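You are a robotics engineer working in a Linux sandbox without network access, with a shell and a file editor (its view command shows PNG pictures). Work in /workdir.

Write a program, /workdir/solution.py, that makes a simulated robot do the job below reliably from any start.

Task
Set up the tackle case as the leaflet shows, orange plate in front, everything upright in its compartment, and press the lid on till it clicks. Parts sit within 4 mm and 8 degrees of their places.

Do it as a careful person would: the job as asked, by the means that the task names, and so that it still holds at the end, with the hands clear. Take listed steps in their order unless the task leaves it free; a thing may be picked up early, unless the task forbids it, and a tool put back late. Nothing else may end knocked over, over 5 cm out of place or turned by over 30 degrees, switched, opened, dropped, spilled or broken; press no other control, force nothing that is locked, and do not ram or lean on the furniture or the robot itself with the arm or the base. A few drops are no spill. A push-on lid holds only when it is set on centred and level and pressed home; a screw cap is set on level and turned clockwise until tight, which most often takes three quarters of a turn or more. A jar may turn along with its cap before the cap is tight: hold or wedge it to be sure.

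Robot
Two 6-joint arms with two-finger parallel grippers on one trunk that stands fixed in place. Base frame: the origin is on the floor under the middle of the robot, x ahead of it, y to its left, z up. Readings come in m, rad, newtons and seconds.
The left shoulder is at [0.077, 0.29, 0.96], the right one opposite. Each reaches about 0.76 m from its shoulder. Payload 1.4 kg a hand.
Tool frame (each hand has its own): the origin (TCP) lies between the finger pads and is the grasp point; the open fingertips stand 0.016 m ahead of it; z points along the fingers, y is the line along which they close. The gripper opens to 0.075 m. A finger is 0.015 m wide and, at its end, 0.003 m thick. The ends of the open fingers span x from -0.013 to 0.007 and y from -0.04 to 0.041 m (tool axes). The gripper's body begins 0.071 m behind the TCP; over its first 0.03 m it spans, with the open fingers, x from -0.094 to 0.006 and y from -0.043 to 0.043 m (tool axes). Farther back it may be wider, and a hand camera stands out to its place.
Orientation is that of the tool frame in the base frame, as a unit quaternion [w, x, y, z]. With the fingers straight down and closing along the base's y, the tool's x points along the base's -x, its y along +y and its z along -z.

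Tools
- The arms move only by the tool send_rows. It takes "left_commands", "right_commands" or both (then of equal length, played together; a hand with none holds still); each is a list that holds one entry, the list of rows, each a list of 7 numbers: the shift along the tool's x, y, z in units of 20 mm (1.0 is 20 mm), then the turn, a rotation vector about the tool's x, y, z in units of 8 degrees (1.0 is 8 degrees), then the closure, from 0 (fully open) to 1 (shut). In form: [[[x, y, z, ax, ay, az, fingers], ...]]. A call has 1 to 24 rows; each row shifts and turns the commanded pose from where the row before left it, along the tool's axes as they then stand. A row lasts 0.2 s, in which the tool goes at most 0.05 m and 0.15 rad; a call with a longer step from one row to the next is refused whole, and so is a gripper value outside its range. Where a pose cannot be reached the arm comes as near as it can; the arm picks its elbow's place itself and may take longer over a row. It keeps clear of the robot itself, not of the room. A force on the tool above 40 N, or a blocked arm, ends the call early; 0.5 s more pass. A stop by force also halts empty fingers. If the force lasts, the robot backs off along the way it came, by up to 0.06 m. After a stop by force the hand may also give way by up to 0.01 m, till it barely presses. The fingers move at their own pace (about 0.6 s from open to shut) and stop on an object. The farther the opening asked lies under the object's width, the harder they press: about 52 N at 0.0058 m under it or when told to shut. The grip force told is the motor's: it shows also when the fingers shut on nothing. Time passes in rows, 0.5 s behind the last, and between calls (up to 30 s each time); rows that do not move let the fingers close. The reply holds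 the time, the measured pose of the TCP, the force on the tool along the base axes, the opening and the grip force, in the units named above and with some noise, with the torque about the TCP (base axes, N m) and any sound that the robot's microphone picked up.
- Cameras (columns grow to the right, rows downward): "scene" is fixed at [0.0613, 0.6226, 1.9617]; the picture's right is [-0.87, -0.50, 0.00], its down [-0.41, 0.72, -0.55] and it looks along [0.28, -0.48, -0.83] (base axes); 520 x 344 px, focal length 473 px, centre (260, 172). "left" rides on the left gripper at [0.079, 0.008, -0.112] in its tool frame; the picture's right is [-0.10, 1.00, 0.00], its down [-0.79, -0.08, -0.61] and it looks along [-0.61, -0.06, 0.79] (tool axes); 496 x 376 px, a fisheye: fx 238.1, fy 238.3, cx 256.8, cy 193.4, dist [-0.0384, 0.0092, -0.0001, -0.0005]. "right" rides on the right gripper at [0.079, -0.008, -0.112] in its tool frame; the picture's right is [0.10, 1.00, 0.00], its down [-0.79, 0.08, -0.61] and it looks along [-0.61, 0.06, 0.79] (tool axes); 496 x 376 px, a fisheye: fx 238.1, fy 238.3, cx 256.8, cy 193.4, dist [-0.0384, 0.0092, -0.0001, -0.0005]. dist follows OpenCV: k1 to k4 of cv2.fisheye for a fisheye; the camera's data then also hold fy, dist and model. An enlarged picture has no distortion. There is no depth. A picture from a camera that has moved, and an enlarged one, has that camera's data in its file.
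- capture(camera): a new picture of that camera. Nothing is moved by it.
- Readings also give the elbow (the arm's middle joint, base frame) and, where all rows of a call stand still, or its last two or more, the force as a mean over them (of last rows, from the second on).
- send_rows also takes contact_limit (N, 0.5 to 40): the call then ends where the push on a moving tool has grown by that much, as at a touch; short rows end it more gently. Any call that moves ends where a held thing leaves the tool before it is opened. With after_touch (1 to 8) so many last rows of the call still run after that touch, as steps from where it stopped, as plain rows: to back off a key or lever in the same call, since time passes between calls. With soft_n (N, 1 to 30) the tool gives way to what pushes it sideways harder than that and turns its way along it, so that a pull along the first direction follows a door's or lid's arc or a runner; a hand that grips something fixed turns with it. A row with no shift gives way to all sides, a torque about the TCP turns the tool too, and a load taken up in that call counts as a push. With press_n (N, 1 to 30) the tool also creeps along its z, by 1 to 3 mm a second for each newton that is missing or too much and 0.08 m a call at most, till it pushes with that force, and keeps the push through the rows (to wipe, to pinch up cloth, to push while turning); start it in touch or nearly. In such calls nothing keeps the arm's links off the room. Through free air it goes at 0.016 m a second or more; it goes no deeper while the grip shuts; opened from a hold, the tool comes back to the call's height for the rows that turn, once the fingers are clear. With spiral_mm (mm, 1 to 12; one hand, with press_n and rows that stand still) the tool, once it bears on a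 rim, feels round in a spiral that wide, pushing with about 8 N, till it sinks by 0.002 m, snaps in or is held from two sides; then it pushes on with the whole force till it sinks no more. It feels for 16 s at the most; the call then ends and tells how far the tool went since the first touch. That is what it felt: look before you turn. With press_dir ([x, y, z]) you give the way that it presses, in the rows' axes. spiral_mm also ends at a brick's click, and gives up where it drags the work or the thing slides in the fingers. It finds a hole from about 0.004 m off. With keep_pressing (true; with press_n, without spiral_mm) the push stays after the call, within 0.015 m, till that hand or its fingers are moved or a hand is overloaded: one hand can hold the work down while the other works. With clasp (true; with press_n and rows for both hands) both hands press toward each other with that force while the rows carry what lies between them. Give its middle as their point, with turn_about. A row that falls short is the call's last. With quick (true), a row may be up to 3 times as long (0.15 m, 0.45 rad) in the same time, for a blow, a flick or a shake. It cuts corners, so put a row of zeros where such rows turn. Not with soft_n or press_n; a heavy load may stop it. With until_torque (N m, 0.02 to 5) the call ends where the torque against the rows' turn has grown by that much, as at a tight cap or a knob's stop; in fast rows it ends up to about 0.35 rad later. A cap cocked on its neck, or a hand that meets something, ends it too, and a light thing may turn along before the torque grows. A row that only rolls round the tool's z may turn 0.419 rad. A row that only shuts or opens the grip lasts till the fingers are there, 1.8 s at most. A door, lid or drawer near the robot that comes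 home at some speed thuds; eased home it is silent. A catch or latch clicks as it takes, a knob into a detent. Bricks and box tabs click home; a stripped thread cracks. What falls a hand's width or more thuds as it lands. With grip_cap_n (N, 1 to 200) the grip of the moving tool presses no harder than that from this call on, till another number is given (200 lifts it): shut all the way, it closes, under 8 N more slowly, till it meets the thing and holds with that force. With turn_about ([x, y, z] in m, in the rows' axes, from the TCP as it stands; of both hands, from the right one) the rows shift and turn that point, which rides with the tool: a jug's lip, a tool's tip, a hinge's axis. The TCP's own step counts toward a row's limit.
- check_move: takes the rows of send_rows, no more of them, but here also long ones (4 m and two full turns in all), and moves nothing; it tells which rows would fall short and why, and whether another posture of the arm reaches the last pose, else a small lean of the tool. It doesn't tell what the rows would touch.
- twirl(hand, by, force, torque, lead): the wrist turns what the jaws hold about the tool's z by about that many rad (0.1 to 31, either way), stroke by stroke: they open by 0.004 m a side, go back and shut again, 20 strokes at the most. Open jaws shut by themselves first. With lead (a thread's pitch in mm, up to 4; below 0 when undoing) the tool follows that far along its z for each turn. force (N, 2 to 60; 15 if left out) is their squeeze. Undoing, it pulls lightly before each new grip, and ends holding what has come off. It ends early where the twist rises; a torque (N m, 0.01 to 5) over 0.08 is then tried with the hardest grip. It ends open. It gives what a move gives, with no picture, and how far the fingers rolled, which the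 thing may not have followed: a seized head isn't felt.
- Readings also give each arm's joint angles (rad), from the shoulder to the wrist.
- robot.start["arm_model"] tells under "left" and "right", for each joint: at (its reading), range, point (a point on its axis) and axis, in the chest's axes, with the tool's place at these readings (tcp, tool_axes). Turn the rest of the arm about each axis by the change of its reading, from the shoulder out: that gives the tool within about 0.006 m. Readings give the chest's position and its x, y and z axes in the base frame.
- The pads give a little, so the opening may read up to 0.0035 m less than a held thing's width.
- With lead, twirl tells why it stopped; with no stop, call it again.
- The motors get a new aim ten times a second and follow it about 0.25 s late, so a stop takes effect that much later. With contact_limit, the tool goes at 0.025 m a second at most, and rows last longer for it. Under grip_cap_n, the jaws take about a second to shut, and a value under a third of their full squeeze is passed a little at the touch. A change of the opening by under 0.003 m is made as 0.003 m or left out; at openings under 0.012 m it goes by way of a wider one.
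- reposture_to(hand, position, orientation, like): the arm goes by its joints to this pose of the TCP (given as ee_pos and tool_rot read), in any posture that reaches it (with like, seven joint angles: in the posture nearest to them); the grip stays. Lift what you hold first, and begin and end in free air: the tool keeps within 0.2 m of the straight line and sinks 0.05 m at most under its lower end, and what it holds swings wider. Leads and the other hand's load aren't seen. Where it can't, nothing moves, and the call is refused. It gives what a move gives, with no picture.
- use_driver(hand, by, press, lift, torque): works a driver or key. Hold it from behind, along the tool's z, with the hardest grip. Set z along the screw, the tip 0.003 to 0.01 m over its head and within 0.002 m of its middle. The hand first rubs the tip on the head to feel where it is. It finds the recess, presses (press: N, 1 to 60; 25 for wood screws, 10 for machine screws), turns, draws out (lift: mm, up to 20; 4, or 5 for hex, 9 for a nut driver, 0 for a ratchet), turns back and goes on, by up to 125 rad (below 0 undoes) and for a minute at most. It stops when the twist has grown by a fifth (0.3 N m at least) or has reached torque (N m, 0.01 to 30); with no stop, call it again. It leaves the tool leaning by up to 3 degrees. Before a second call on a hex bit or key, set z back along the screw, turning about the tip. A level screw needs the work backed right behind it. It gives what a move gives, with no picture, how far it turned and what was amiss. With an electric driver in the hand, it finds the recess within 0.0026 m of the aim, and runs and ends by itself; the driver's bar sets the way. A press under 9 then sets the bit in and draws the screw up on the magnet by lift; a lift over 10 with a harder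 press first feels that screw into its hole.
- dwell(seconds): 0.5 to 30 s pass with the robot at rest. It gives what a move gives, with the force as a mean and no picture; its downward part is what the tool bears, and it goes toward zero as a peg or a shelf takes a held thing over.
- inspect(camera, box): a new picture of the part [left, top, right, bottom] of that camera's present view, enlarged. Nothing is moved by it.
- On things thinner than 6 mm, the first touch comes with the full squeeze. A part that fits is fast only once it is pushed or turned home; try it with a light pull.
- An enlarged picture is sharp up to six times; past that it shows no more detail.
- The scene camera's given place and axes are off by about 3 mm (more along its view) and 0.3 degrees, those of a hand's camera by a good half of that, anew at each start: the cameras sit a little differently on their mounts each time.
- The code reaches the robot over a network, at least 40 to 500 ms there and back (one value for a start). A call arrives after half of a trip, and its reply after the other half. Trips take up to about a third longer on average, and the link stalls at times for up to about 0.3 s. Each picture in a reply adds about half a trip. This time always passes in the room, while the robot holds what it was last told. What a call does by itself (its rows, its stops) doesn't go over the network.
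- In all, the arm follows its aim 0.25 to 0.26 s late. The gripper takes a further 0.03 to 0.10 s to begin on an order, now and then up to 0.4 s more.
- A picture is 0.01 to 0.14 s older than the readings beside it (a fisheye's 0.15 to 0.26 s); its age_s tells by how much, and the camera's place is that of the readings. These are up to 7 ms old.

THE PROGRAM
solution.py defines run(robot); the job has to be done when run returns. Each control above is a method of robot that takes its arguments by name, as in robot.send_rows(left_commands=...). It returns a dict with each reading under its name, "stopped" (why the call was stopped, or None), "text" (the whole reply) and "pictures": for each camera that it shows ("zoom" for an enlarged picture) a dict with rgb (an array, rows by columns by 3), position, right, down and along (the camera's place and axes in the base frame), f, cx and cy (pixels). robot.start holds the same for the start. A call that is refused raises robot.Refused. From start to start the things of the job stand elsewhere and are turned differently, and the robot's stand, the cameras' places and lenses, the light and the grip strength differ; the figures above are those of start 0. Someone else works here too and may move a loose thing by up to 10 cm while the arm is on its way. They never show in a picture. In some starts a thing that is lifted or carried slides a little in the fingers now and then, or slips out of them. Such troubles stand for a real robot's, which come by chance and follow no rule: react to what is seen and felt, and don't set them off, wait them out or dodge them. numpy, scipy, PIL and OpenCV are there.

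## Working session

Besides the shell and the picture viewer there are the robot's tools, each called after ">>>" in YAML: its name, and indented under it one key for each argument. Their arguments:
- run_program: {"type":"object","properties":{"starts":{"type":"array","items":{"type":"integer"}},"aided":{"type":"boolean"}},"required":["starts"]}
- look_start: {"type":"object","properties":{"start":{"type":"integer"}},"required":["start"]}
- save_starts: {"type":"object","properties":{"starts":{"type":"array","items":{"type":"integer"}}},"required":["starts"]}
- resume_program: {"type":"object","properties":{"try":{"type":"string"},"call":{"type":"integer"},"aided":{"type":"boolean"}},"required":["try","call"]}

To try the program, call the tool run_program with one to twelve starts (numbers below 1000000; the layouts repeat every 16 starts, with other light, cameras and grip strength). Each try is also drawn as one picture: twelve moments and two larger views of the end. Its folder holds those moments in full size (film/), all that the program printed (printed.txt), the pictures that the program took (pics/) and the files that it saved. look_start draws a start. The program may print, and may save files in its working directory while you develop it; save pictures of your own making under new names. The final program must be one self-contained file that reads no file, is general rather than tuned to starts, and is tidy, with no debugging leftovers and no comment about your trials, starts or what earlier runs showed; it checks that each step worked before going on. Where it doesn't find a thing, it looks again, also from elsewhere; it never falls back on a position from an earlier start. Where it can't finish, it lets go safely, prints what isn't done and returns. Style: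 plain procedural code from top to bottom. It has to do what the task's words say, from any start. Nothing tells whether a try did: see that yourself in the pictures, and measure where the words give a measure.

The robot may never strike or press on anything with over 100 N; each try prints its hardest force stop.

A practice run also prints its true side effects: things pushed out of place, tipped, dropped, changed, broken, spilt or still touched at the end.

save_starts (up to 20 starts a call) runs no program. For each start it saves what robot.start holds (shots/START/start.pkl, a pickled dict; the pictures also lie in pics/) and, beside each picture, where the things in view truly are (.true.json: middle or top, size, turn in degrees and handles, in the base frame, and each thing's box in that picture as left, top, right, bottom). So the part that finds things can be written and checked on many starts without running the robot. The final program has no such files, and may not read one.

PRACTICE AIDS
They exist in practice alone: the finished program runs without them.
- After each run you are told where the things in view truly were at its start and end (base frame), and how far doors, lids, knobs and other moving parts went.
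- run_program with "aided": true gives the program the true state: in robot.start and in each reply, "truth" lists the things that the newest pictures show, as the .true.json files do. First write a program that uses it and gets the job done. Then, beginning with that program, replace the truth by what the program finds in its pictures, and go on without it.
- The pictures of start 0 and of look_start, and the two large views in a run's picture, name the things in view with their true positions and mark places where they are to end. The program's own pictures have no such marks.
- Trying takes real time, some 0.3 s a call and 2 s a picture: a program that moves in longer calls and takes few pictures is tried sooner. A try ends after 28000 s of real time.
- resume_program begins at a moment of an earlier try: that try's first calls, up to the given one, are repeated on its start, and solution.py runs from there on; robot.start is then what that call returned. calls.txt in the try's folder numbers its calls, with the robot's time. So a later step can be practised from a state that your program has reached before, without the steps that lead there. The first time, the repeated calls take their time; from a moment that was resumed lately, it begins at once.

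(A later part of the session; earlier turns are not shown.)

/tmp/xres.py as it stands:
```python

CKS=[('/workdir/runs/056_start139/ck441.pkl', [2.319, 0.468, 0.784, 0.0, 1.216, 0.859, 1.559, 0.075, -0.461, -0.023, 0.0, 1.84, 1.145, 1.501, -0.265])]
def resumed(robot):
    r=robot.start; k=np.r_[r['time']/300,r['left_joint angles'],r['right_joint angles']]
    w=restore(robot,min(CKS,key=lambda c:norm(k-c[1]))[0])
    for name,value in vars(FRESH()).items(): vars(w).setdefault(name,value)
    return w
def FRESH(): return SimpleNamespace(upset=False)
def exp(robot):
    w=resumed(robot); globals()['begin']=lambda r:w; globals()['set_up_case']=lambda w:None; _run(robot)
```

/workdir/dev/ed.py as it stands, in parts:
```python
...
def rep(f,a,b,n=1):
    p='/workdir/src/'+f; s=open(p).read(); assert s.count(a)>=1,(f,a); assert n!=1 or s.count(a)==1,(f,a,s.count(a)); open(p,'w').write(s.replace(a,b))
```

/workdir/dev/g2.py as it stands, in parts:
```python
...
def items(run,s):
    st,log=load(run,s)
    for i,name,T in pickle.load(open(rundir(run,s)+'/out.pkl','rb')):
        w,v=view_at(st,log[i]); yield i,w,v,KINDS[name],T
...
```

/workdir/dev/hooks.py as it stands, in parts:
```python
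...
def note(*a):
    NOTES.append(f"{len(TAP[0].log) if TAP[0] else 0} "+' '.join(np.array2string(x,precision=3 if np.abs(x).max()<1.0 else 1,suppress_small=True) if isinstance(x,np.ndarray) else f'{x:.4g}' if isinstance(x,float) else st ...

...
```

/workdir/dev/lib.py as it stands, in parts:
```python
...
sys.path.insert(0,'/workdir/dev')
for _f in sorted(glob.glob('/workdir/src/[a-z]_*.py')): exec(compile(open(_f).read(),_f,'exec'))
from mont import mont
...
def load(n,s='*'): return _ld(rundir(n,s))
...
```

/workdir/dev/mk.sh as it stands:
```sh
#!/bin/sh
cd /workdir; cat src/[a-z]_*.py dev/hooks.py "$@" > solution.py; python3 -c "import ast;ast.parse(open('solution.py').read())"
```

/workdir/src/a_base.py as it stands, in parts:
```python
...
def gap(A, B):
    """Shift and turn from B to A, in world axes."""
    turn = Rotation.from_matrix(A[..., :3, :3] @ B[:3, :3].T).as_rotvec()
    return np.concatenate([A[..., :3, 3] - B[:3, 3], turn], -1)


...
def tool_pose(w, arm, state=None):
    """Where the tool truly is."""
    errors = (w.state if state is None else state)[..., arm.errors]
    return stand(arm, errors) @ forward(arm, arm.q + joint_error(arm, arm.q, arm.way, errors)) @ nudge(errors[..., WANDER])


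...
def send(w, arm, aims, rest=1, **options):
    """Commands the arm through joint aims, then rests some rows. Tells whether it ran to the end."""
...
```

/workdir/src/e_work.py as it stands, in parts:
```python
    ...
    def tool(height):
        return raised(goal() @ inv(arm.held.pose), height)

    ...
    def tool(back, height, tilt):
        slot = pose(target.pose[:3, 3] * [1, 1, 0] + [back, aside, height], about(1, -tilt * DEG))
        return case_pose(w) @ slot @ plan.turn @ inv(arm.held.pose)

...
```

```bash
cd /workdir; sed -n 421,790p src/e_work.py
```

```text
            continue
        stroke = best_stroke(w, route)
        if stroke.cost == np.inf:
            break
        note("stroke", stroke.arm.hand, stroke.hold[:2, 3], len(stroke.route), len(route))
        slide_case(w, stroke)
        note("case", w.state[CASE_STATE])
    raise Unfinished("the case could not be brought within reach")


def keep_stand(w):
    """Stands the case anew if it has been moved. Tells whether it had."""
    moved = np.any(np.abs(gap(case_pose(w), w.stand)) > np.repeat([0.025, 10 * DEG], 3))
    if moved:
        note("MOVED", w.state[CASE_STATE])
        for arm in w.arms:
            arm.post = None
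        survey(w, TABLE_LOOKOUTS)
        stand_case(w, w.stand)
    return moved


def arrive(w, arm, tool):
    """Brings a loaded hand over the case, to above the pose that tool() gives once the case has been seen."""
    visit(w, arm, above(arm, tool()))
    find_case(w, arm)
    if keep_stand(w):
        arrive(w, arm, tool)
    visit(w, arm, above(arm, tool()))


def set_up_case(w):
    """Finds the case and everything else, and stands the case within reach with its plate in front."""
    for arm in w.arms:
        calibrate(w, arm)
    if not plate_in_front(w, nearer(w, w.state[CASE_STATE])):
        w.state[CASE_STATE][2] += np.pi
    w.edge = table_edge(survey(w, TABLE_LOOKOUTS))
    w.things = [thing for thing in w.things if thing.pose[0, 3] > w.edge]
    survey(w, MORE_LOOKOUTS, lambda: not missing(w))
    note("missing", [sort.name for sort in missing(w)], len(w.things), len(w.rack), w.edge)
    w.middle, w.back = case_pose(w)[1, 3], apply(case_pose(w), footprint(CASE_HALF))[:, 0].max() + 0.04
    stand_case(w)


# ---------------------------------------------------------------- dividers

def side_view(w, arm):
    """A tool pose at an end of the case, from which the camera sees the dividers' faces."""
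    return case_pose(w) @ pose([0, 0.21 * arm.side, 0.235], attitude(-arm.side * np.pi / 2, 40 * DEG))


def watch_divider(w, arm):
    """Measures the held divider with the other hand's camera, which sees it from the side."""
    watcher = other(w, arm)
    track_case(w, snap(w, watcher))
    T = measure(w, watcher, DIVIDERS.parts, tool_pose(w, arm) @ arm.held.pose, [0.005, 0, 0.004, 0, 0.12, 0])
    if T is not None:
        note("watched", offset(inv(tool_pose(w, arm) @ arm.held.pose) @ T) * 1000)
        arm.held.pose = inv(tool_pose(w, arm)) @ T
    return T is not None


def seated(w, watcher, target):
    """Looks whether a slot holds its divider, and no higher than it should."""
    view = find_case(w, watcher)
    T = case_pose(w) @ target.pose
    view = snap(w, watcher, T[:3, 3] + [0, 0, 0.025], 0.045)
    face, over = [share_of(view, "orange", apply(T, grid(np.linspace(-0.018, 0.018, 9), [-0.001 * watcher.side], heights)))
                  for heights in ([0.015, 0.025, 0.033], [0.039])]
    note("seated", face, over)
    return face > 0.7 and not over > 0.3


def review_slot(w, target):
    """Looks whether a divider has dropped into a slot. One that sticks out is listed as loose."""
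    watcher = w.arms[0]
    visit(w, watcher, side_view(w, watcher))
    target.filled = seated(w, watcher, target)
    for height in () if target.filled else (0.03, 0.012):
        T = measure(w, watcher, DIVIDERS.parts, raised(case_pose(w) @ target.pose, height), [0.005, 0.001, 0.008, 0.03, 0.2, 0.02])
        if T is not None:
            w.things = [thing for thing in w.things if not within(DIVIDERS, T, thing.pose[:3, 3], 0.03)]
            return w.things.append(SimpleNamespace(sort=DIVIDERS, pose=T, doubt=0.0, merit=1.0))


def slot_in(w, plan, target):
    """Leads the held divider into its slot: near corner first, then against that wall until the far one drops."""
    arm, watcher = plan.arm, other(w, plan.arm)

    def tool(back, height, tilt):
        slot = pose(target.pose[:3, 3] * [1, 1, 0] + [back, aside, height], about(1, -tilt * DEG))
        return case_pose(w) @ slot @ plan.turn @ inv(arm.held.pose)

    def astray():
        return (inv(case_pose(w) @ target.pose) @ tool_pose(w, arm) @ arm.held.pose)[1, 3]

    def sunk(depth):
        return RIM - (tool_pose(w, arm) @ arm.held.pose)[2, 3] > depth

    for back, aside in 0.001 * np.array([(0, 0), (0, 0), (-1, -1), (0, 1), (-2, 0), (1.5, 0), (0, -2), (0, 2)]):
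        arrive(w, arm, lambda: tool(back, RIM, 3))
        watcher.post = side_view(w, watcher)
        step_back(w, watcher)
        descend(w, arm, tool(back, RIM, 3), 0.014, 0.01)
        track_case(w, snap(w, arm))
        watch_divider(w, arm)
        for _ in range(4):
            descend(w, arm, tool(back, RIM, 3), 0.007, 0.004)
            if abs(astray() - aside) < 0.001:
                break
        for step in ((back, RIM - 0.005, 3), (-0.003, RIM - 0.007, 2), (-0.002, RIM - 0.016, 0)):
            inch(w, arm, tool(*step), 0.0007, pace=0.004, free=False)
            note("slot", offset(inv(case_pose(w) @ target.pose) @ tool_pose(w, arm) @ arm.held.pose @ inv(plan.turn)) * 1000)
            if sunk(0.008):
                break
        loosen_case(w, 0.001, 0.005)
        if sunk(0.008) and abs(astray()) < 0.003:
            glide(w, arm, tool(0, CASE_FLOOR - 0.01, 0), pace=0.008, free=False)
            glide(w, arm, tool(0, CASE_FLOOR, 0), pace=0.008, free=False)
            note("depth", astray() * 1000)
            if sunk(0.03) and abs(astray()) < 0.0028:
                break
    else:
        raise Unfinished("a divider does not go into its slot")
    let_go(w, arm, opening_for(DIVIDERS, 0.007))


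# ---------------------------------------------------------------- the lid

def draw_in(w, lid):
    """Drags a lid that lies awkwardly far off a little nearer. Tells whether there was a way to."""
    arm, planned = nearer(w, lid.pose[:2, 3]), lid.pose
    pull = best_pull(w, arm, lid) if norm(planned[:2, 3] - arm.base[:2]) > 0.57 else None
    if pull is None:
        return False
    note("pull", planned[:2, 3], heading(planned), pull[0][:3, 3], pull[1][:3, 3], np.arccos(-pull[0][2, 2]) / DEG)
    visit(w, arm, hovering(pull[0]))
    set_opening(w, arm, FULL_OPENING)
    if still_there(w, arm, lid) and norm(gap(lid.pose, planned)[:2]) < 0.01:
        shift = pose([*gap(lid.pose, planned)[:2], 0])
        set_opening(w, arm, 0)
        descend(w, arm, shift @ pull[0], 0.025, 0.012, 0)
        glide(w, arm, *raised(shift @ pull, -0.008), pace=0.008, free=False)
        note("pulled", gap(tool_pose(w, arm), shift @ pull[1])[:3] * 1000)
        let_go(w, arm, 0)
        set_opening(w, arm, FULL_OPENING)
        forget(w, lid)
    look(w, arm)
    return True


def press_on(w, plan, target):
    """Sets the held lid on, in a loose grip that lets it settle, and presses it. Tells whether it clicked."""
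    arm = plan.arm

    def tool(height):
        return raised(case_pose(w) @ target.pose @ plan.turn @ inv(arm.held.pose), height)

    visit(w, arm, above(arm, tool(0)))
    if not track_case(w, snap(w, arm)):
        step_back(w, arm)
        find_case(w, other(w, arm))
        keep_stand(w)
        visit(w, arm, above(arm, tool(0)))
    check_grip(w, arm)
    descend(w, arm, tool(0), 0.028, 0.022)
    track_case(w, snap(w, arm))
    for _ in range(5):
        descend(w, arm, tool(0), 0.018, 0.014)
        miss = gap(tool_pose(w, arm), tool(0))
        note("over", miss * 1000)
        if norm(miss[:2]) < 0.0014 and abs(miss[5]) < 0.01:
            break
    for height in (0.007, -0.001):
        inch(w, arm, tool(height), 0.0007, free=False, grip_cap_n=6)
        note("lid", gap(tool_pose(w, arm), tool(0)) * 1000)
    w.heard = ""
    for push in ({"press_n": 18}, {"press_n": 30}, {"press_n": 30, "spiral_mm": 5}):
        if "snap" not in w.heard:
            send(w, arm, [arm.aim], rest=10, grip_cap_n=50, press_dir=(-tool_pose(w, arm)[2, :3]).tolist(), **push)
            arm.aim, arm.in_step = arm.q, False
            note("pressed", gap(tool_pose(w, arm), tool(0)) * 1000)
    loosen_case(w, 0.001, 0.005)
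    left = tool_pose(w, arm) @ arm.held.pose
    w.things.append(SimpleNamespace(sort=LID, pose=flat(*left[:2, 3], heading(left), RIM - 0.002), doubt=0.0, merit=1.0))
    let_go(w, arm, opening_for(LID, 0.01))
    return "snap" in w.heard


# ---------------------------------------------------------------- packing

def overlook(w, point, height, aside):
    """Brings the nearer hand to where its camera looks steeply down on a point; returns its arm."""
    arm = nearer(w, point)
    out = point - arm.base[:2]
    reach = np.clip(norm(out), 0.25, 0.6)
    yaw, lean = np.arctan2(out[1], out[0]), np.interp(reach, [0.42, 0.6], [8, 36]) * DEG
    T = pose([*(arm.base[:2] + out / norm(out) * reach), height], attitude(yaw + aside, lean))
    visit(w, arm, at_ease(w, arm, T))
    return arm


def in_place(w, target, allowed):
    """Looks whether a place holds its part; in doubt, a second time from elsewhere."""
    misses = []
    for height, aside, share in ((0.12, 0, 0.8), (0.1, 0.3, 1)):
        arm = overlook(w, (case_pose(w) @ target.pose)[:2, 3], height, aside)
        view = find_case(w, arm)
        T = measure(w, arm, target.sort.parts, case_pose(w) @ target.pose, leeway(target.sort, target.pose, 0.003))
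        if T is not None:
            misses.append(offset(inv(case_pose(w) @ target.pose) @ T))
            note("in place", target.sort.name, misses[-1] * 1000, true_miss(target))
            miss = np.mean(misses, 0) / (share * allowed)
            if norm(miss[:2]) < 1 and abs(miss[2]) < 1.5 and abs(miss[5]) < 32:
                return True
    notice(w, view)
    return False


def careful(step, w, *details):
    """Does a step in which something is carried; if that slips, sees where it went."""
    try:
        step(w, *details)
    except Slipped as slip:
        after_slip(w, *slip.args)


def put_in(w, plan, target, allowed):
    """Carries out a plan for filling a place, and checks the outcome."""
    if not take(w, plan):
        return
    if target.sort is LID:
        target.filled = press_on(w, plan, target)
    elif target.sort is DIVIDERS:
        slot_in(w, plan, target)
        target.filled = seated(w, other(w, plan.arm), target)
        w.upset |= not target.filled
    else:
        lay(w, plan.arm, lambda: case_pose(w) @ target.pose @ plan.turn)
        target.filled = in_place(w, target, allowed)
    if not target.filled:
        look(w, plan.arm)


def hand_over(w, lying, target):
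    """Picks a flat divider up by its ends and stands it in the air, where the other hand takes it by its faces.
    One whose ends are not free is first moved by its long edges."""
    def effort(plan):
        fingers = (plan.goal @ plan.hold)[:3, 2]
        taking = strain(w, other(w, plan.arm), raised(plan.goal @ lying.sort.rest @ grips(DIVIDERS)[0], 0.03))
        return plan.cost + taking.min() + 10 * fingers[1] * plan.arm.side + 20 * max(-fingers[2], 0)

    stands = flat(*grid([0.38, 0.45], [-0.06, 0.06], np.arange(0, 360, 20) * DEG).T, 0.17) @ inv(lying.sort.rest)
    plan = min(transfers(w, lying, stands), key=effort, default=None)
    note("handover", lying.pose[:3, 3], round(heading(lying.pose) / DEG), plan and (plan.arm.hand, round(effort(plan), 1), (plan.goal @ plan.hold)[:3, 2].round(2)))
    if plan is None or lying.pose[2, 3] > 0.01:
        lying.sort, lying.pose = CROSSWISE_DIVIDER, lying.pose @ lying.sort.rest @ inv(CROSSWISE_DIVIDER.rest)
        set_aside(w, lying, [])
        return forget(w, lying)
    if effort(plan) > 8 + w.restless:
        return set_aside(w, lying, [], flat(0.45, 0, 0, 0.17) @ lying.sort.rightings[0])
    if take(w, plan):
        giver = plan.arm
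        giver.post = plan.goal @ plan.hold
        visit(w, giver, giver.post)
        standing = SimpleNamespace(sort=DIVIDERS, pose=tool_pose(w, giver) @ giver.held.pose @ lying.sort.rest, doubt=0.0)
        for _ in range(4):
            for onward in transfers(w, standing, [case_pose(w) @ target.pose] if giver.held else []):
                put_in(w, onward, target, 0)
        if giver.held:
            giver.post = None
            put_down(w, giver)
            look(w, giver)


def advance(w, target, attempt):
    """Takes one step towards filling a place: clears it, rights the part, brings it nearer, or puts it in."""
    goal, allowed = case_pose(w) @ target.pose, min(0.0027 + 0.0002 * attempt, 0.0035)
    strays = [thing for thing in w.things if thing.sort.upright is not target.sort and in_case(w, thing.pose)]
    if w.upset and strays:
        return set_aside(w, strays[0], [])
    if w.upset and attempt and target.sort is DIVIDERS:
        review_slot(w, target)
        if target.filled:
            return
    things = find(w, target.sort)
    things = ([thing for thing in things if in_case(w, thing.pose)]
              or [thing for thing in things if thing.sort is target.sort] or things)
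    props = touching(w, things[0].sort, things[0].pose)
    if props and attempt % 3 == 2:
        return set_aside(w, props[0], [])
    if w.upset and things[0].doubt and things[0].sort not in (DIVIDERS, LID):
        return look_closer(w, things[0])
    if things[0].sort is FLAT_DIVIDER:
        return hand_over(w, things[0], target)
    if things[0].sort.rightings:
        return set_upright(w, things[0])
    limit = 5 + attempt if target.sort is LID else 16
    plans = [plan for thing in things if thing.sort is target.sort for plan in transfers(w, thing, [goal])]
    plan = min((plan for plan in plans if plan.cost < limit), key=lambda plan: plan.cost, default=None)
    note("pack", target.sort.name, plan and (plan.arm.hand, plan.thing.pose[:2, 3].round(3), round(plan.cost, 1), round(np.arccos(-plan.hold[2, 2]) / DEG)))
    if plan is not None:
        return put_in(w, plan, target, allowed)
    if in_case(w, things[0].pose) and target.sort not in (DIVIDERS, LID):
        target.filled = in_place(w, target, 0.0035)
    if not target.filled:
        set_aside(w, things[0], [], goal)


def pack(w, target):
    """Fills a place, in as many steps as it takes."""
    if target.sort is not DIVIDERS:
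        for arm in w.arms:
            arm.post = None
    for attempt in range(24):
        keep_stand(w)
        w.restless = 0.3 * attempt
        careful(advance, w, target, attempt)
        if target.filled:
            w.things = [thing for thing in w.things if norm(gap(thing.pose, case_pose(w) @ target.pose)[:2]) > 0.015]
            checkpoint(w)
            return
    raise Unfinished(f"the {target.sort.name} could not be put in its place")


def do_job(w):
    set_up_case(w)
    checkpoint(w)
    fill_case(w)


def fill_case(w):
    """Packs the parts in the leaflet's order. If anything has fallen, all are checked again before the lid goes on."""
    *parts, lid = w.places
    for review in (True, True, False):
        for target in parts:
            if not target.filled:
                pack(w, target)
        for target in parts:
            if review and w.upset and target.sort is not DIVIDERS:
                target.filled = False
                target.filled = in_place(w, target, 0.0037)
        if all(target.filled for target in parts):
            return pack(w, lid)


def run(robot):
    w = begin(robot)
    try:
        do_job(w)
    except (Unfinished, robot.Refused) as reason:
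        print(f"Stopped: {reason}. Not in place:", ", ".join(each.sort.name for each in w.places if not each.filled))
    for arm in sorted(w.arms, key=lambda arm: not arm.held):
        try:
            if arm.held:
                careful(put_down, w, arm)
            arm.post = None
            step_back(w, arm)
        except (Unfinished, robot.Refused) as reason:
            print("The hand could not be cleared:", reason)
```

```bash
cd /workdir; for d in runs/056_start1*; do echo $d; grep -n -A7 -m1 "pressed" $d/notes.txt | cut -c1-200; done 2>/dev/null | head -90
```

```text
runs/056_start136
304:877 pressed [ 0.7  0.8 -2.5  4.  -3.8  1.3]
305-877 TEXT heard: snap
306-878 pressed [ 0.5  0.6 -5.5  4.  -3.2 -0.1]
307-878 STOP stopped in row 1 (right hand): the force on the tool passed its limit at 40 N (the readings are from after the stop); the commanded pose is now the measured one
308-882 up 0.034 [ -5.3  -1.  -13.3]
309-883 CK 883
runs/056_start137
300:849 pressed [ 0.6  0.7 -3.5  7.6 -4.8  1.5]
301-852 up 0.034 [-1.5 -1.2 -2.1]
302-855 CK 855
runs/056_start138
300:846 pressed [ 0.7  0.5 -3.7 -1.5 -7.6 -3.9]
301-849 up 0.034 [-0.602 -0.548 -0.964]
302-853 CK 853
runs/056_start139
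runs/056_start140
328:955 pressed [ -0.1   1.9  -3.6   6.9 -15.7   0.9]
329-958 up 0.034 [-0.1 -0.6 -1.9]
330-961 CK 961
runs/056_start141
319:932 pressed [ 0.9 -0.4  0.3 -2.7 -5.3 -6. ]
320-935 up 0.034 [ 1.2 -3.6 11. ]
321-938 CK 938
runs/056_start142
319:918 pressed [ 1.2  1.  -3.6  1.6 -1.1 -4.3]
320-921 up 0.034 [-2.2 -4.7  5.6]
321-924 CK 924
runs/056_start143
287:836 pressed [-0.8  0.7 -3.6  3.5 -3.9 -6. ]
288-836 TEXT heard: snap
289-837 pressed [-1.1  1.2 -7.   2.5 -2.  -8.5]
290-837 STOP stopped in row 1 (right hand): the force on the tool passed its limit at 40 N (the readings are from after the stop); the commanded pose is now the measured one
291-840 up 0.034 [ -6.7  -2.  -16.3]
292-841 CK 841
runs/056_start144
276:778 pressed [-0.2  0.9 -3.6 -3.8  0.3 -1.7]
277-778 TEXT heard: snap
278-779 pressed [-0.4  2.  -6.7 -2.7 11.  -1.5]
279-779 STOP stopped in row 1 (right hand): the force on the tool passed its limit at 40 N (the readings are from after the stop); the commanded pose is now the measured one
280-783 up 0.034 [ -8.4  -1.6 -12.5]
281-784 CK 784
runs/056_start145
271:793 pressed [ 1.6  1.1 -4.8  2.5 -4.8 -0.8]
272-793 TEXT heard: snap
273-794 pressed [ 1.6  1.9 -9.8 -5.   4.6 -2.2]
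274-797 up 0.034 [-0.1 -0.5 -2.3]
275-802 CK 802
```

```bash
cd /workdir/dev; cat > /tmp/q.py <<'E'
import pickle,sys,numpy as np
np.set_printoptions(precision=4,suppress=True,linewidth=200)
for s,a in ((136,875),(145,791),(137,847)):
    st,log=pickle.load(open(f'/workdir/runs/056_start{s}/log.pkl','rb'))
    for i in range(a,a+8):
        n,k,r,_=log[i]
        h=[x for x in k if 'commands' in x]
        if not h: continue
        h=h[0].split('_')[0]
        print(i+1,{x:y for x,y in k.items() if 'commands' not in x and x!='press_dir'},len(k[h+'_commands'][0]),np.array(k[h+'_commands'][0][0]),r[h+'_ee_pos'],r[h+'_ft_force'],r[h+'_gripper_width'],(r['stopped'] or '')[:30],r.get('heard'))
        if 'press_n' in k: print('    ',[l for l in r['text'].split('\n') if 'press' in l or 'push' in l])
E
python3 /tmp/q.py
```

```text
876 {'grip_cap_n': 6} 2 [ 0.2857 -0.0335  0.5907 -0.0198  0.0723  0.0205  1.    ] [0.433, 0.0399, 0.812] [-7.2, -5.2, 1.5] 0.0141  None
877 {'grip_cap_n': 50, 'press_n': 18} 11 [ 0.  0.  0. -0.  0.  0.  1.] [0.4334, 0.0404, 0.8099] [-2.8, -3.6, 15.7] 0.0137  None
     []
878 {'grip_cap_n': 50, 'press_n': 30} 11 [ 0. -0.  0. -0. -0.  0.  1.] [0.4332, 0.0402, 0.8069] [-9.3, -8.5, 26.7] 0.0137  snap
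     []
879 {} 2 [-0.      0.      0.     -0.      0.     -0.      0.5467] [0.4392, 0.0444, 0.8045] [2.7, 3.0, 3.4] 0.0248 stopped in row 1 (right hand): None
880 {} 2 [-0.      0.      0.     -0.      0.     -0.      0.5467] [0.441, 0.0452, 0.8048] [3.0, 0.8, 1.3] 0.0337  None
881 {} 3 [-0.422  -0.2093 -0.5424  0.166  -0.1172 -0.0867  0.5467] [0.44, 0.0445, 0.8058] [2.3, 0.1, -2.4] 0.0337  None
882 {} 6 [-0.0539 -0.072   0.0398  0.0018  0.0166 -0.0367  0.5467] [0.4411, 0.0458, 0.8195] [-0.2, 0.2, -1.5] 0.0337  None
792 {'grip_cap_n': 6} 3 [-0.0511 -0.0114 -0.0868  0.0888 -0.0645 -0.0266  1.    ] [0.4505, 0.0433, 0.8167] [1.4, 1.8, 0.4] 0.0139  None
793 {'grip_cap_n': 50, 'press_n': 18} 11 [ 0.  0.  0.  0. -0.  0.  1.] [0.4507, 0.0451, 0.8094] [-5.6, -4.2, 13.0] 0.0136  None
     []
794 {'grip_cap_n': 50, 'press_n': 30} 11 [ 0.  0.  0. -0.  0. -0.  1.] [0.4503, 0.0465, 0.8045] [-11.5, -10.0, 24.2] 0.0136  snap
     []
795 {} 2 [ 0.     -0.      0.      0.      0.      0.      0.5467] [0.4567, 0.0492, 0.8045] [-4.0, -4.8, 24.3] 0.0341  None
796 {} 3 [-0.4146 -0.4194 -0.5939  0.2744 -0.2069  0.0063  0.5467] [0.4574, 0.0483, 0.8063] [-2.5, -2.9, 22.1] 0.0341  None
797 {} 5 [ 0.1243 -0.0636  0.2665  0.0071  0.0192 -0.0095  0.5467] [0.4574, 0.0476, 0.807] [-6.4, -6.4, 18.5] 0.0341  None
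798 {} 5 [-0.0565 -0.0746 -0.0116  0.1412 -0.1555  0.0712  0.5467] [0.4585, 0.0458, 0.8088] [1.2, 0.8, 16.1] 0.0341  None
799 {} 5 [-0.6541 -0.1196 -0.8977  0.1016 -0.1034 -0.1426  0.5467] [0.4568, 0.0472, 0.8119] [-4.7, -4.5, 3.8] 0.0339  None
848 {'grip_cap_n': 6} 3 [ 0.0843 -0.0826 -0.0766  0.089  -0.0622 -0.0043  1.    ] [0.4342, 0.0289, 0.8121] [3.1, 0.8, 0.3] 0.014  None
849 {'grip_cap_n': 50, 'press_n': 18} 11 [-0.  0.  0. -0.  0.  0.  1.] [0.4347, 0.0293, 0.8077] [-1.9, -1.9, 15.3] 0.0137  snap
     []
850 {} 2 [-0.      0.      0.     -0.      0.      0.      0.5467] [0.4406, 0.0318, 0.8063] [-1.7, -2.7, 11.4] 0.0335  None
851 {} 3 [-0.6044 -0.3588 -0.5327  0.2511 -0.2617 -0.1203  0.5467] [0.4409, 0.0317, 0.808] [1.1, -0.1, 7.8] 0.0335  None
852 {} 6 [-0.1019 -0.135   0.0284  0.0916 -0.0862 -0.0404  0.5467] [0.4423, 0.0324, 0.8098] [-3.8, -3.3, 0.7] 0.0335  None
853 {} 4 [ 0.1335 -0.044   0.3091  0.1157 -0.116  -0.0351  0.5467] [0.4436, 0.0333, 0.8093] [2.2, 0.5, 2.8] 0.0335  None
854 {} 5 [-0.6904 -0.2509 -0.8618  0.137  -0.0899 -0.0601  0.5467] [0.4443, 0.0335, 0.8263] [-0.5, -0.8, -2.3] 0.0335  None
```

```bash
cd /workdir; ls runs/056_start136 | grep -v '^ck'; ls runs/056_start136/film; cat dev/fin.py; cat dev/res.py; cat dev/sum.sh; cat dev/ed.py; grep CK runs/056_start136/notes.txt | tail -2;  grep CK runs/056_start145/notes.txt | tail -2
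```

```text
calls.txt
film
film.png
log.pkl
notes.txt
pics
printed.txt
solution.py
00_0s.png
01_41s.png
02_89s.png
03_173s.png
04_254s.png
05_358s.png
06_497s.png
07_683s.png
08_894s.png
09_1105s.png
10_1290s.png
11_1440s.png
from lib import *
# fin.py run : worst true miss of the parts at the end
for s,st,log in logs(sys.argv[1]):
    T={}
    for e in log[::-1]:
        tr=e[2].get('truth') or []
        if sum('case' in t['name'] and 'lid' not in t['name'] for t in tr) and len(tr)>=16: break
    else: print(s,'no truth'); continue
    M=[(p.sort.name,true_miss(p,[t for t in tr if 'lid' not in t['name']])) for p in leaflet()[:15]]
    a=max(M,key=lambda m:norm(m[1][:2])); b=max(M[6:8],key=lambda m:abs(m[1][2])); c=max(M,key=lambda m:m[1][3])
    print(s,a[0],round(norm(a[1][:2]),1),'yaw',b[1][2],'tilt',c[1][3])
# res.py run:start:call ... [+xfile] -> solution.py that resumes from whichever of these checkpoints matches
import sys,os; from lib import *
out=[]; X=[a[1:] for a in sys.argv[1:] if a[0]=='+']
for a in sys.argv[1:]:
    if a[0]=='+': continue
    n,s,c=a.split(':'); d=rundir(n,s); f=f'{d}/ck{c}.key'
    if not os.path.exists(f):
        log=pickle.load(open(d+'/log.pkl','rb'))[1]; r=[e[2] for e in log[:int(c)] if 'left_joint angles' in e[2]][-1]
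        open(f,'w').write(repr([r['time']/300]+list(r['left_joint angles'])+list(r['right_joint angles'])))
    out.append((f'{d}/ck{c}.pkl',eval(open(f).read())))
open('/tmp/xres.py','w').write(f'''
CKS={out!r}
def resumed(robot):
    r=robot.start; k=np.r_[r['time']/300,r['left_joint angles'],r['right_joint angles']]
    w=restore(robot,min(CKS,key=lambda c:norm(k-c[1]))[0])
    for name,value in vars(FRESH()).items(): vars(w).setdefault(name,value)
    return w
def FRESH(): return SimpleNamespace(upset=False)
def exp(robot):
    w=resumed(robot); globals()['begin']=lambda r:w; globals()['set_up_case']=lambda w:None; _run(robot)
''')
os.system('/workdir/dev/mk.sh /tmp/xres.py '+' '.join(X))
#!/bin/sh
for d in /workdir/runs/$1_*; do echo "$(basename $d): snap $(grep -c 'heard: snap' $d/notes.txt) lidtries $(grep -c 'pack lid' $d/notes.txt) slips $(grep -c SLIP $d/notes.txt) aside $(grep -c ' aside ' $d/notes.txt) pull $(grep -c ' pull ' $d/notes.txt) packs $(grep -c ' pack ' $d/notes.txt) stops $(grep -c STOP $d/notes.txt) moved $(grep -c MOVED $d/notes.txt) heard: $(grep -o 'heard: .*' $d/notes.txt | sort | uniq -c | tr '\n' ' ')"; done
def sub(f,a,b,c=1):
    f='/workdir/'+f; s=open(f).read(); assert a in s,(f,a); open(f,'w').write(s.replace(a,b,c))
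def between(f,a,b,new):
    f='/workdir/'+f; s=open(f).read(); i=s.index(a); j=s.index(b,i+1) if b else len(s); open(f,'w').write(s[:i]+new+s[j:])
def rep(f,a,b,n=1):
    p='/workdir/src/'+f; s=open(p).read(); assert s.count(a)>=1,(f,a); assert n!=1 or s.count(a)==1,(f,a,s.count(a)); open(p,'w').write(s.replace(a,b))
834 CK 834
883 CK 883
766 CK 766
802 CK 802
```

```bash
cd /workdir/dev; cat > /tmp/e7.py <<'E'
import sys; sys.path.insert(0,'/workdir/dev')
from ed import *
rep('e_work.py','''            send(w, arm, [arm.aim], rest=10, grip_cap_n=50, press_dir=(-tool_pose(w, arm)[2, :3]).tolist(), **push)
            arm.aim, arm.in_step = arm.q, False
            note("pressed", gap(tool_pose(w, arm), tool(0)) * 1000)
''','''            press(w, arm, **push)
            note("pressed", gap(tool_pose(w, arm), tool(0)) * 1000)
    press(w, arm, press_n=1)
''')
rep('e_work.py','''def press_on(w, plan, target):
    """Sets the held lid on, in a loose grip that lets it settle, and presses it. Tells whether it clicked."""
''','''def press(w, arm, **push):
    """Pushes straight down for two seconds."""
    send(w, arm, [arm.aim], rest=10, grip_cap_n=50, press_dir=(-tool_pose(w, arm)[2, :3]).tolist(), **push)
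    arm.aim, arm.in_step = arm.q, False


def press_on(w, plan, target):
    """Sets the held lid on, in a loose grip that lets it settle, presses it and eases off. Tells whether it clicked."""
''')
E
python3 /tmp/e7.py; python3 res.py 56:136:834 56:145:766; tail -3 ../runs/056_start136/calls.txt | cut -c1-200
```

```text
883 1433.2 s reposture_to
884 1436.6 s send_rows
885 1440.0 s send_rows
```

>>> resume_program:
  try: "runs/056_start136"
  call: 834

```text
start 136: the program ran to its end; ended at 1447 s after 54 calls; force stops 0; side effects: none; picture: runs/058_start136/film.png
truly, at the start (base frame, m): tackle case middle [0.574, 0.047, 0.761], turned -86.0 degrees; divider middle [0.423, -0.224, 0.766], turned -90.0 degrees; divider middle [0.423, -0.26, 0.766], turned -90.0 degrees; divider middle [0.422, -0.296, 0.766], turned -90.0 degrees; divider middle [0.422, -0.332, 0.766], turned -90.0 degrees; divider middle [0.422, -0.368, 0.766], turned -90.0 degrees; divider middle [0.422, -0.404, 0.766], turned -90.0 degrees; gold jigging lure middle [0.726, 0.476, 0.748], turned 139.0 degrees; teal jigging lure middle [0.387, 0.245, 0.748], turned 72.0 degrees; green bait pot middle [0.42, 0.076, 0.752], turned 112.0 degrees; blue line spool middle [0.699, 0.288, 0.749], turned 148.0 degrees; blue line spool middle [0.422, -0.069, 0.749], turned 157.0 degrees; black bait pot middle [0.503, 0.402, 0.752], turned -4.0 degrees; red bobber middle [0.445, -0.162, 0.757], turned -60.0 degrees; yellow bobber middle [0.427, 0.367, 0.757], turned -153.0 degrees; pink depth weight middle [0.716, 0.153, 0.755], turned 18.0 degrees
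truly, at the end (base frame, m): tackle case middle [0.43, 0.036, 0.761], turned -90.0 degrees; divider middle [0.37, 0.105, 0.762], turned -90.0 degrees; divider middle [0.492, 0.037, 0.762], turned -90.0 degrees; divider middle [0.37, 0.036, 0.762], turned -90.0 degrees; divider middle [0.431, 0.104, 0.762], turned -90.0 degrees; divider middle [0.37, -0.032, 0.762], turned -90.0 degrees; divider middle [0.432, -0.032, 0.762], turned -90.0 degrees; gold jigging lure middle [0.491, 0.105, 0.752], turned -90.0 degrees; teal jigging lure middle [0.493, -0.034, 0.752], turned -91.0 degrees; green bait pot middle [0.43, 0.14, 0.756], turned 157.0 degrees; blue line spool middle [0.432, 0.004, 0.753], turned -153.0 degrees; blue line spool middle [0.432, 0.068, 0.753], turned 136.0 degrees; black bait pot middle [0.431, -0.067, 0.756], turned -4.0 degrees; red bobber middle [0.369, 0.139, 0.761], turned -75.0 degrees; yellow bobber middle [0.372, 0.071, 0.761], turned -152.0 degrees; pink depth weight middle [0.37, 0.002, 0.759], turned -72.0 degrees
```

```bash
cd /workdir/dev; cat > /tmp/q.py <<'E'
import pickle,sys,numpy as np
np.set_printoptions(precision=4,suppress=True,linewidth=200)
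st,log=pickle.load(open(sys.argv[1]+'/log.pkl','rb'))
a=min(i for i,e in enumerate(log) if 'press_n' in e[1])-1
for i in range(a,min(a+9,len(log))):
        n,k,r,_=log[i]
        h=[x for x in k if 'commands' in x]
        if not h: continue
        h=h[0].split('_')[0]
        print(i+1,{x:y for x,y in k.items() if 'commands' not in x and x!='press_dir'},len(k[h+'_commands'][0]),r[h+'_ee_pos'],r[h+'_ft_force'],r[h+'_gripper_width'],(r['stopped'] or '')[:30],r.get('heard'))
E
python3 /tmp/q.py ../runs/058_start136
```

```text
43 {'grip_cap_n': 6} 3 [0.4339, 0.0404, 0.8112] [-4.0, -3.0, 0.7] 0.0141  None
44 {'grip_cap_n': 50, 'press_n': 18} 11 [0.4345, 0.0407, 0.809] [-3.5, -2.5, 14.8] 0.0137  None
45 {'grip_cap_n': 50, 'press_n': 30} 11 [0.4342, 0.0411, 0.8059] [-10.0, -9.3, 26.9] 0.0137  snap
46 {'grip_cap_n': 50, 'press_n': 1} 11 [0.4336, 0.0409, 0.8093] [-2.5, -2.3, 7.6] 0.0137  None
47 {} 2 [0.4374, 0.0437, 0.8039] [1.0, 0.8, 3.5] 0.0337  None
48 {} 3 [0.4376, 0.0443, 0.8045] [1.0, 0.2, 1.4] 0.0337  None
49 {} 6 [0.4391, 0.0456, 0.8068] [-1.4, -0.4, -1.5] 0.0337  None
50 {} 4 [0.4422, 0.0482, 0.8097] [-1.2, -0.8, -2.0] 0.0337  None
51 {} 4 [0.4435, 0.0479, 0.8328] [-0.1, 0.7, -2.1] 0.0337  None
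```

```bash
cd /workdir; cat > dev/final.py <<'E'
# builds the tidy solution.py
import glob,re,ast,sys
text='\n\n\n'.join(open(f).read().strip('\n') for f in sorted(glob.glob('/workdir/src/[a-z]_*.py')))+'\n'
text=''.join(l for l in text.splitlines(True) if not re.match(r'\s*(note|checkpoint)\(',l))
text=re.sub(r'\n{4,}','\n\n\n',text); text=re.sub(r'(# -{20,} [^\n]*)\n\n\n',r'\1\n\n',text)
tree=ast.parse(text)
open(sys.argv[1] if len(sys.argv)>1 else '/workdir/solution.py','w').write(text)
for i,l in enumerate(text.split('\n'),1):
    if len(l)>120: print('long',i,len(l),l.strip()[:70])
names=[n.id for n in ast.walk(tree) if isinstance(n,ast.Name) and isinstance(n.ctx,ast.Load)]
for n in tree.body:
    if isinstance(n,(ast.FunctionDef,ast.ClassDef)) and n.name not in names and n.name!='run': print('unused',n.name)
    if isinstance(n,ast.Assign):
        for t in ast.walk(n):
            if isinstance(t,ast.Name) and isinstance(t.ctx,ast.Store) and t.id not in names: print('unused',t.id)
    if isinstance(n,ast.FunctionDef):
        used={x.id for x in ast.walk(n) if isinstance(x,ast.Name) and isinstance(x.ctx,ast.Load)}
        for x in ast.walk(n):
            if isinstance(x,ast.Name) and isinstance(x.ctx,ast.Store) and x.id not in used and x.id!='_': print('unused local',n.name,x.id)
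        for a in n.args.args:
            if a.arg not in used: print('unused arg',n.name,a.arg)
E
python3 dev/final.py /tmp/final.py; wc /tmp/final.py; python3 -m pyflakes /tmp/final.py 2>&1 | head
```

```text
long 188 123 return stand(arm, errors) @ forward(arm, arm.q + joint_error(arm, arm.
long 251 128 w = SimpleNamespace(robot=robot, arms=arms, random=np.random.default_r
long 252 158 restless=0, upset=False, heard="", edge=0.24, state=np.zeros(57), spre
long 294 122 arm.link = np.where(moves & (way * (q - last) < 0), np.clip(arm.link, 
long 299 123 arm.bias = np.clip(arm.bias + 0.22 * np.abs(way) * np.clip(path[-1] - 
long 406 126 return np.c_[np.vstack([long_walls, ends]), RIM - 0.0008 - 0.001 * np.
long 498 127 "yellow": lambda: [np.maximum(-0.62 - b, np.minimum(-0.3 - b, 3 * (0.1
long 693 122 LURE = mirrored((0.001, 0.014), (-0.0228, 0.0036), (-0.003, 0.0096), (
long 695 126 DIVIDER = np.vstack([block([-0.027, 0.027], [-0.001, 0.001], [0]), blo
long 806 124 at_rim = points + (eye - points) * np.clip((RIM + 0.002 - points[:, 2:
long 861 127 step = np.linalg.solve(J.T @ (J * weight[:, None]) + prior, J.T @ (wei
long 954 121 doubt = norm(T[:3, 3] - view.pose[:3, 3]) ** 2 / (view.pose[2, 3] * vi
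long 1016 131 elif seen.doubt < known[0].doubt and (seen.sort.upright is known[0].so
long 1081 127 return [thing for thing in parts if clearance(apply(T, footprint(sort.
long 1181 123 costs[widths == width] = np.where(clearance(between, prisms) > 0, awkw
long 1227 124 return direct if sort is DIVIDERS or (sort is LID and not same_side) e
long 1251 126 half, yaws = thing.sort.extent, np.arange(0, 2 * np.pi if thing.sort.r
long 1516 123 travel(w, arm, lookout(arm, min(x - back, 0.56 if back == 0 else 0.48)
long 1649 147 if not still_there(w, arm, thing) or thing.sort is not plan.sort or np
long 1747 127 if part is not thing and part.sort not in (DIVIDERS, LID) and clearanc
long 1877 123 face, over = [share_of(view, "orange", apply(T, grid(np.linspace(-0.01
long 1888 131 T = measure(w, watcher, DIVIDERS.parts, raised(case_pose(w) @ target.p
long 1992 121 w.things.append(SimpleNamespace(sort=LID, pose=flat(*left[:2, 3], head
long 2071 122 standing = SimpleNamespace(sort=DIVIDERS, pose=tool_pose(w, giver) @ g
  2162  13732 104174 /tmp/final.py
python3.13: No module named pyflakes
```

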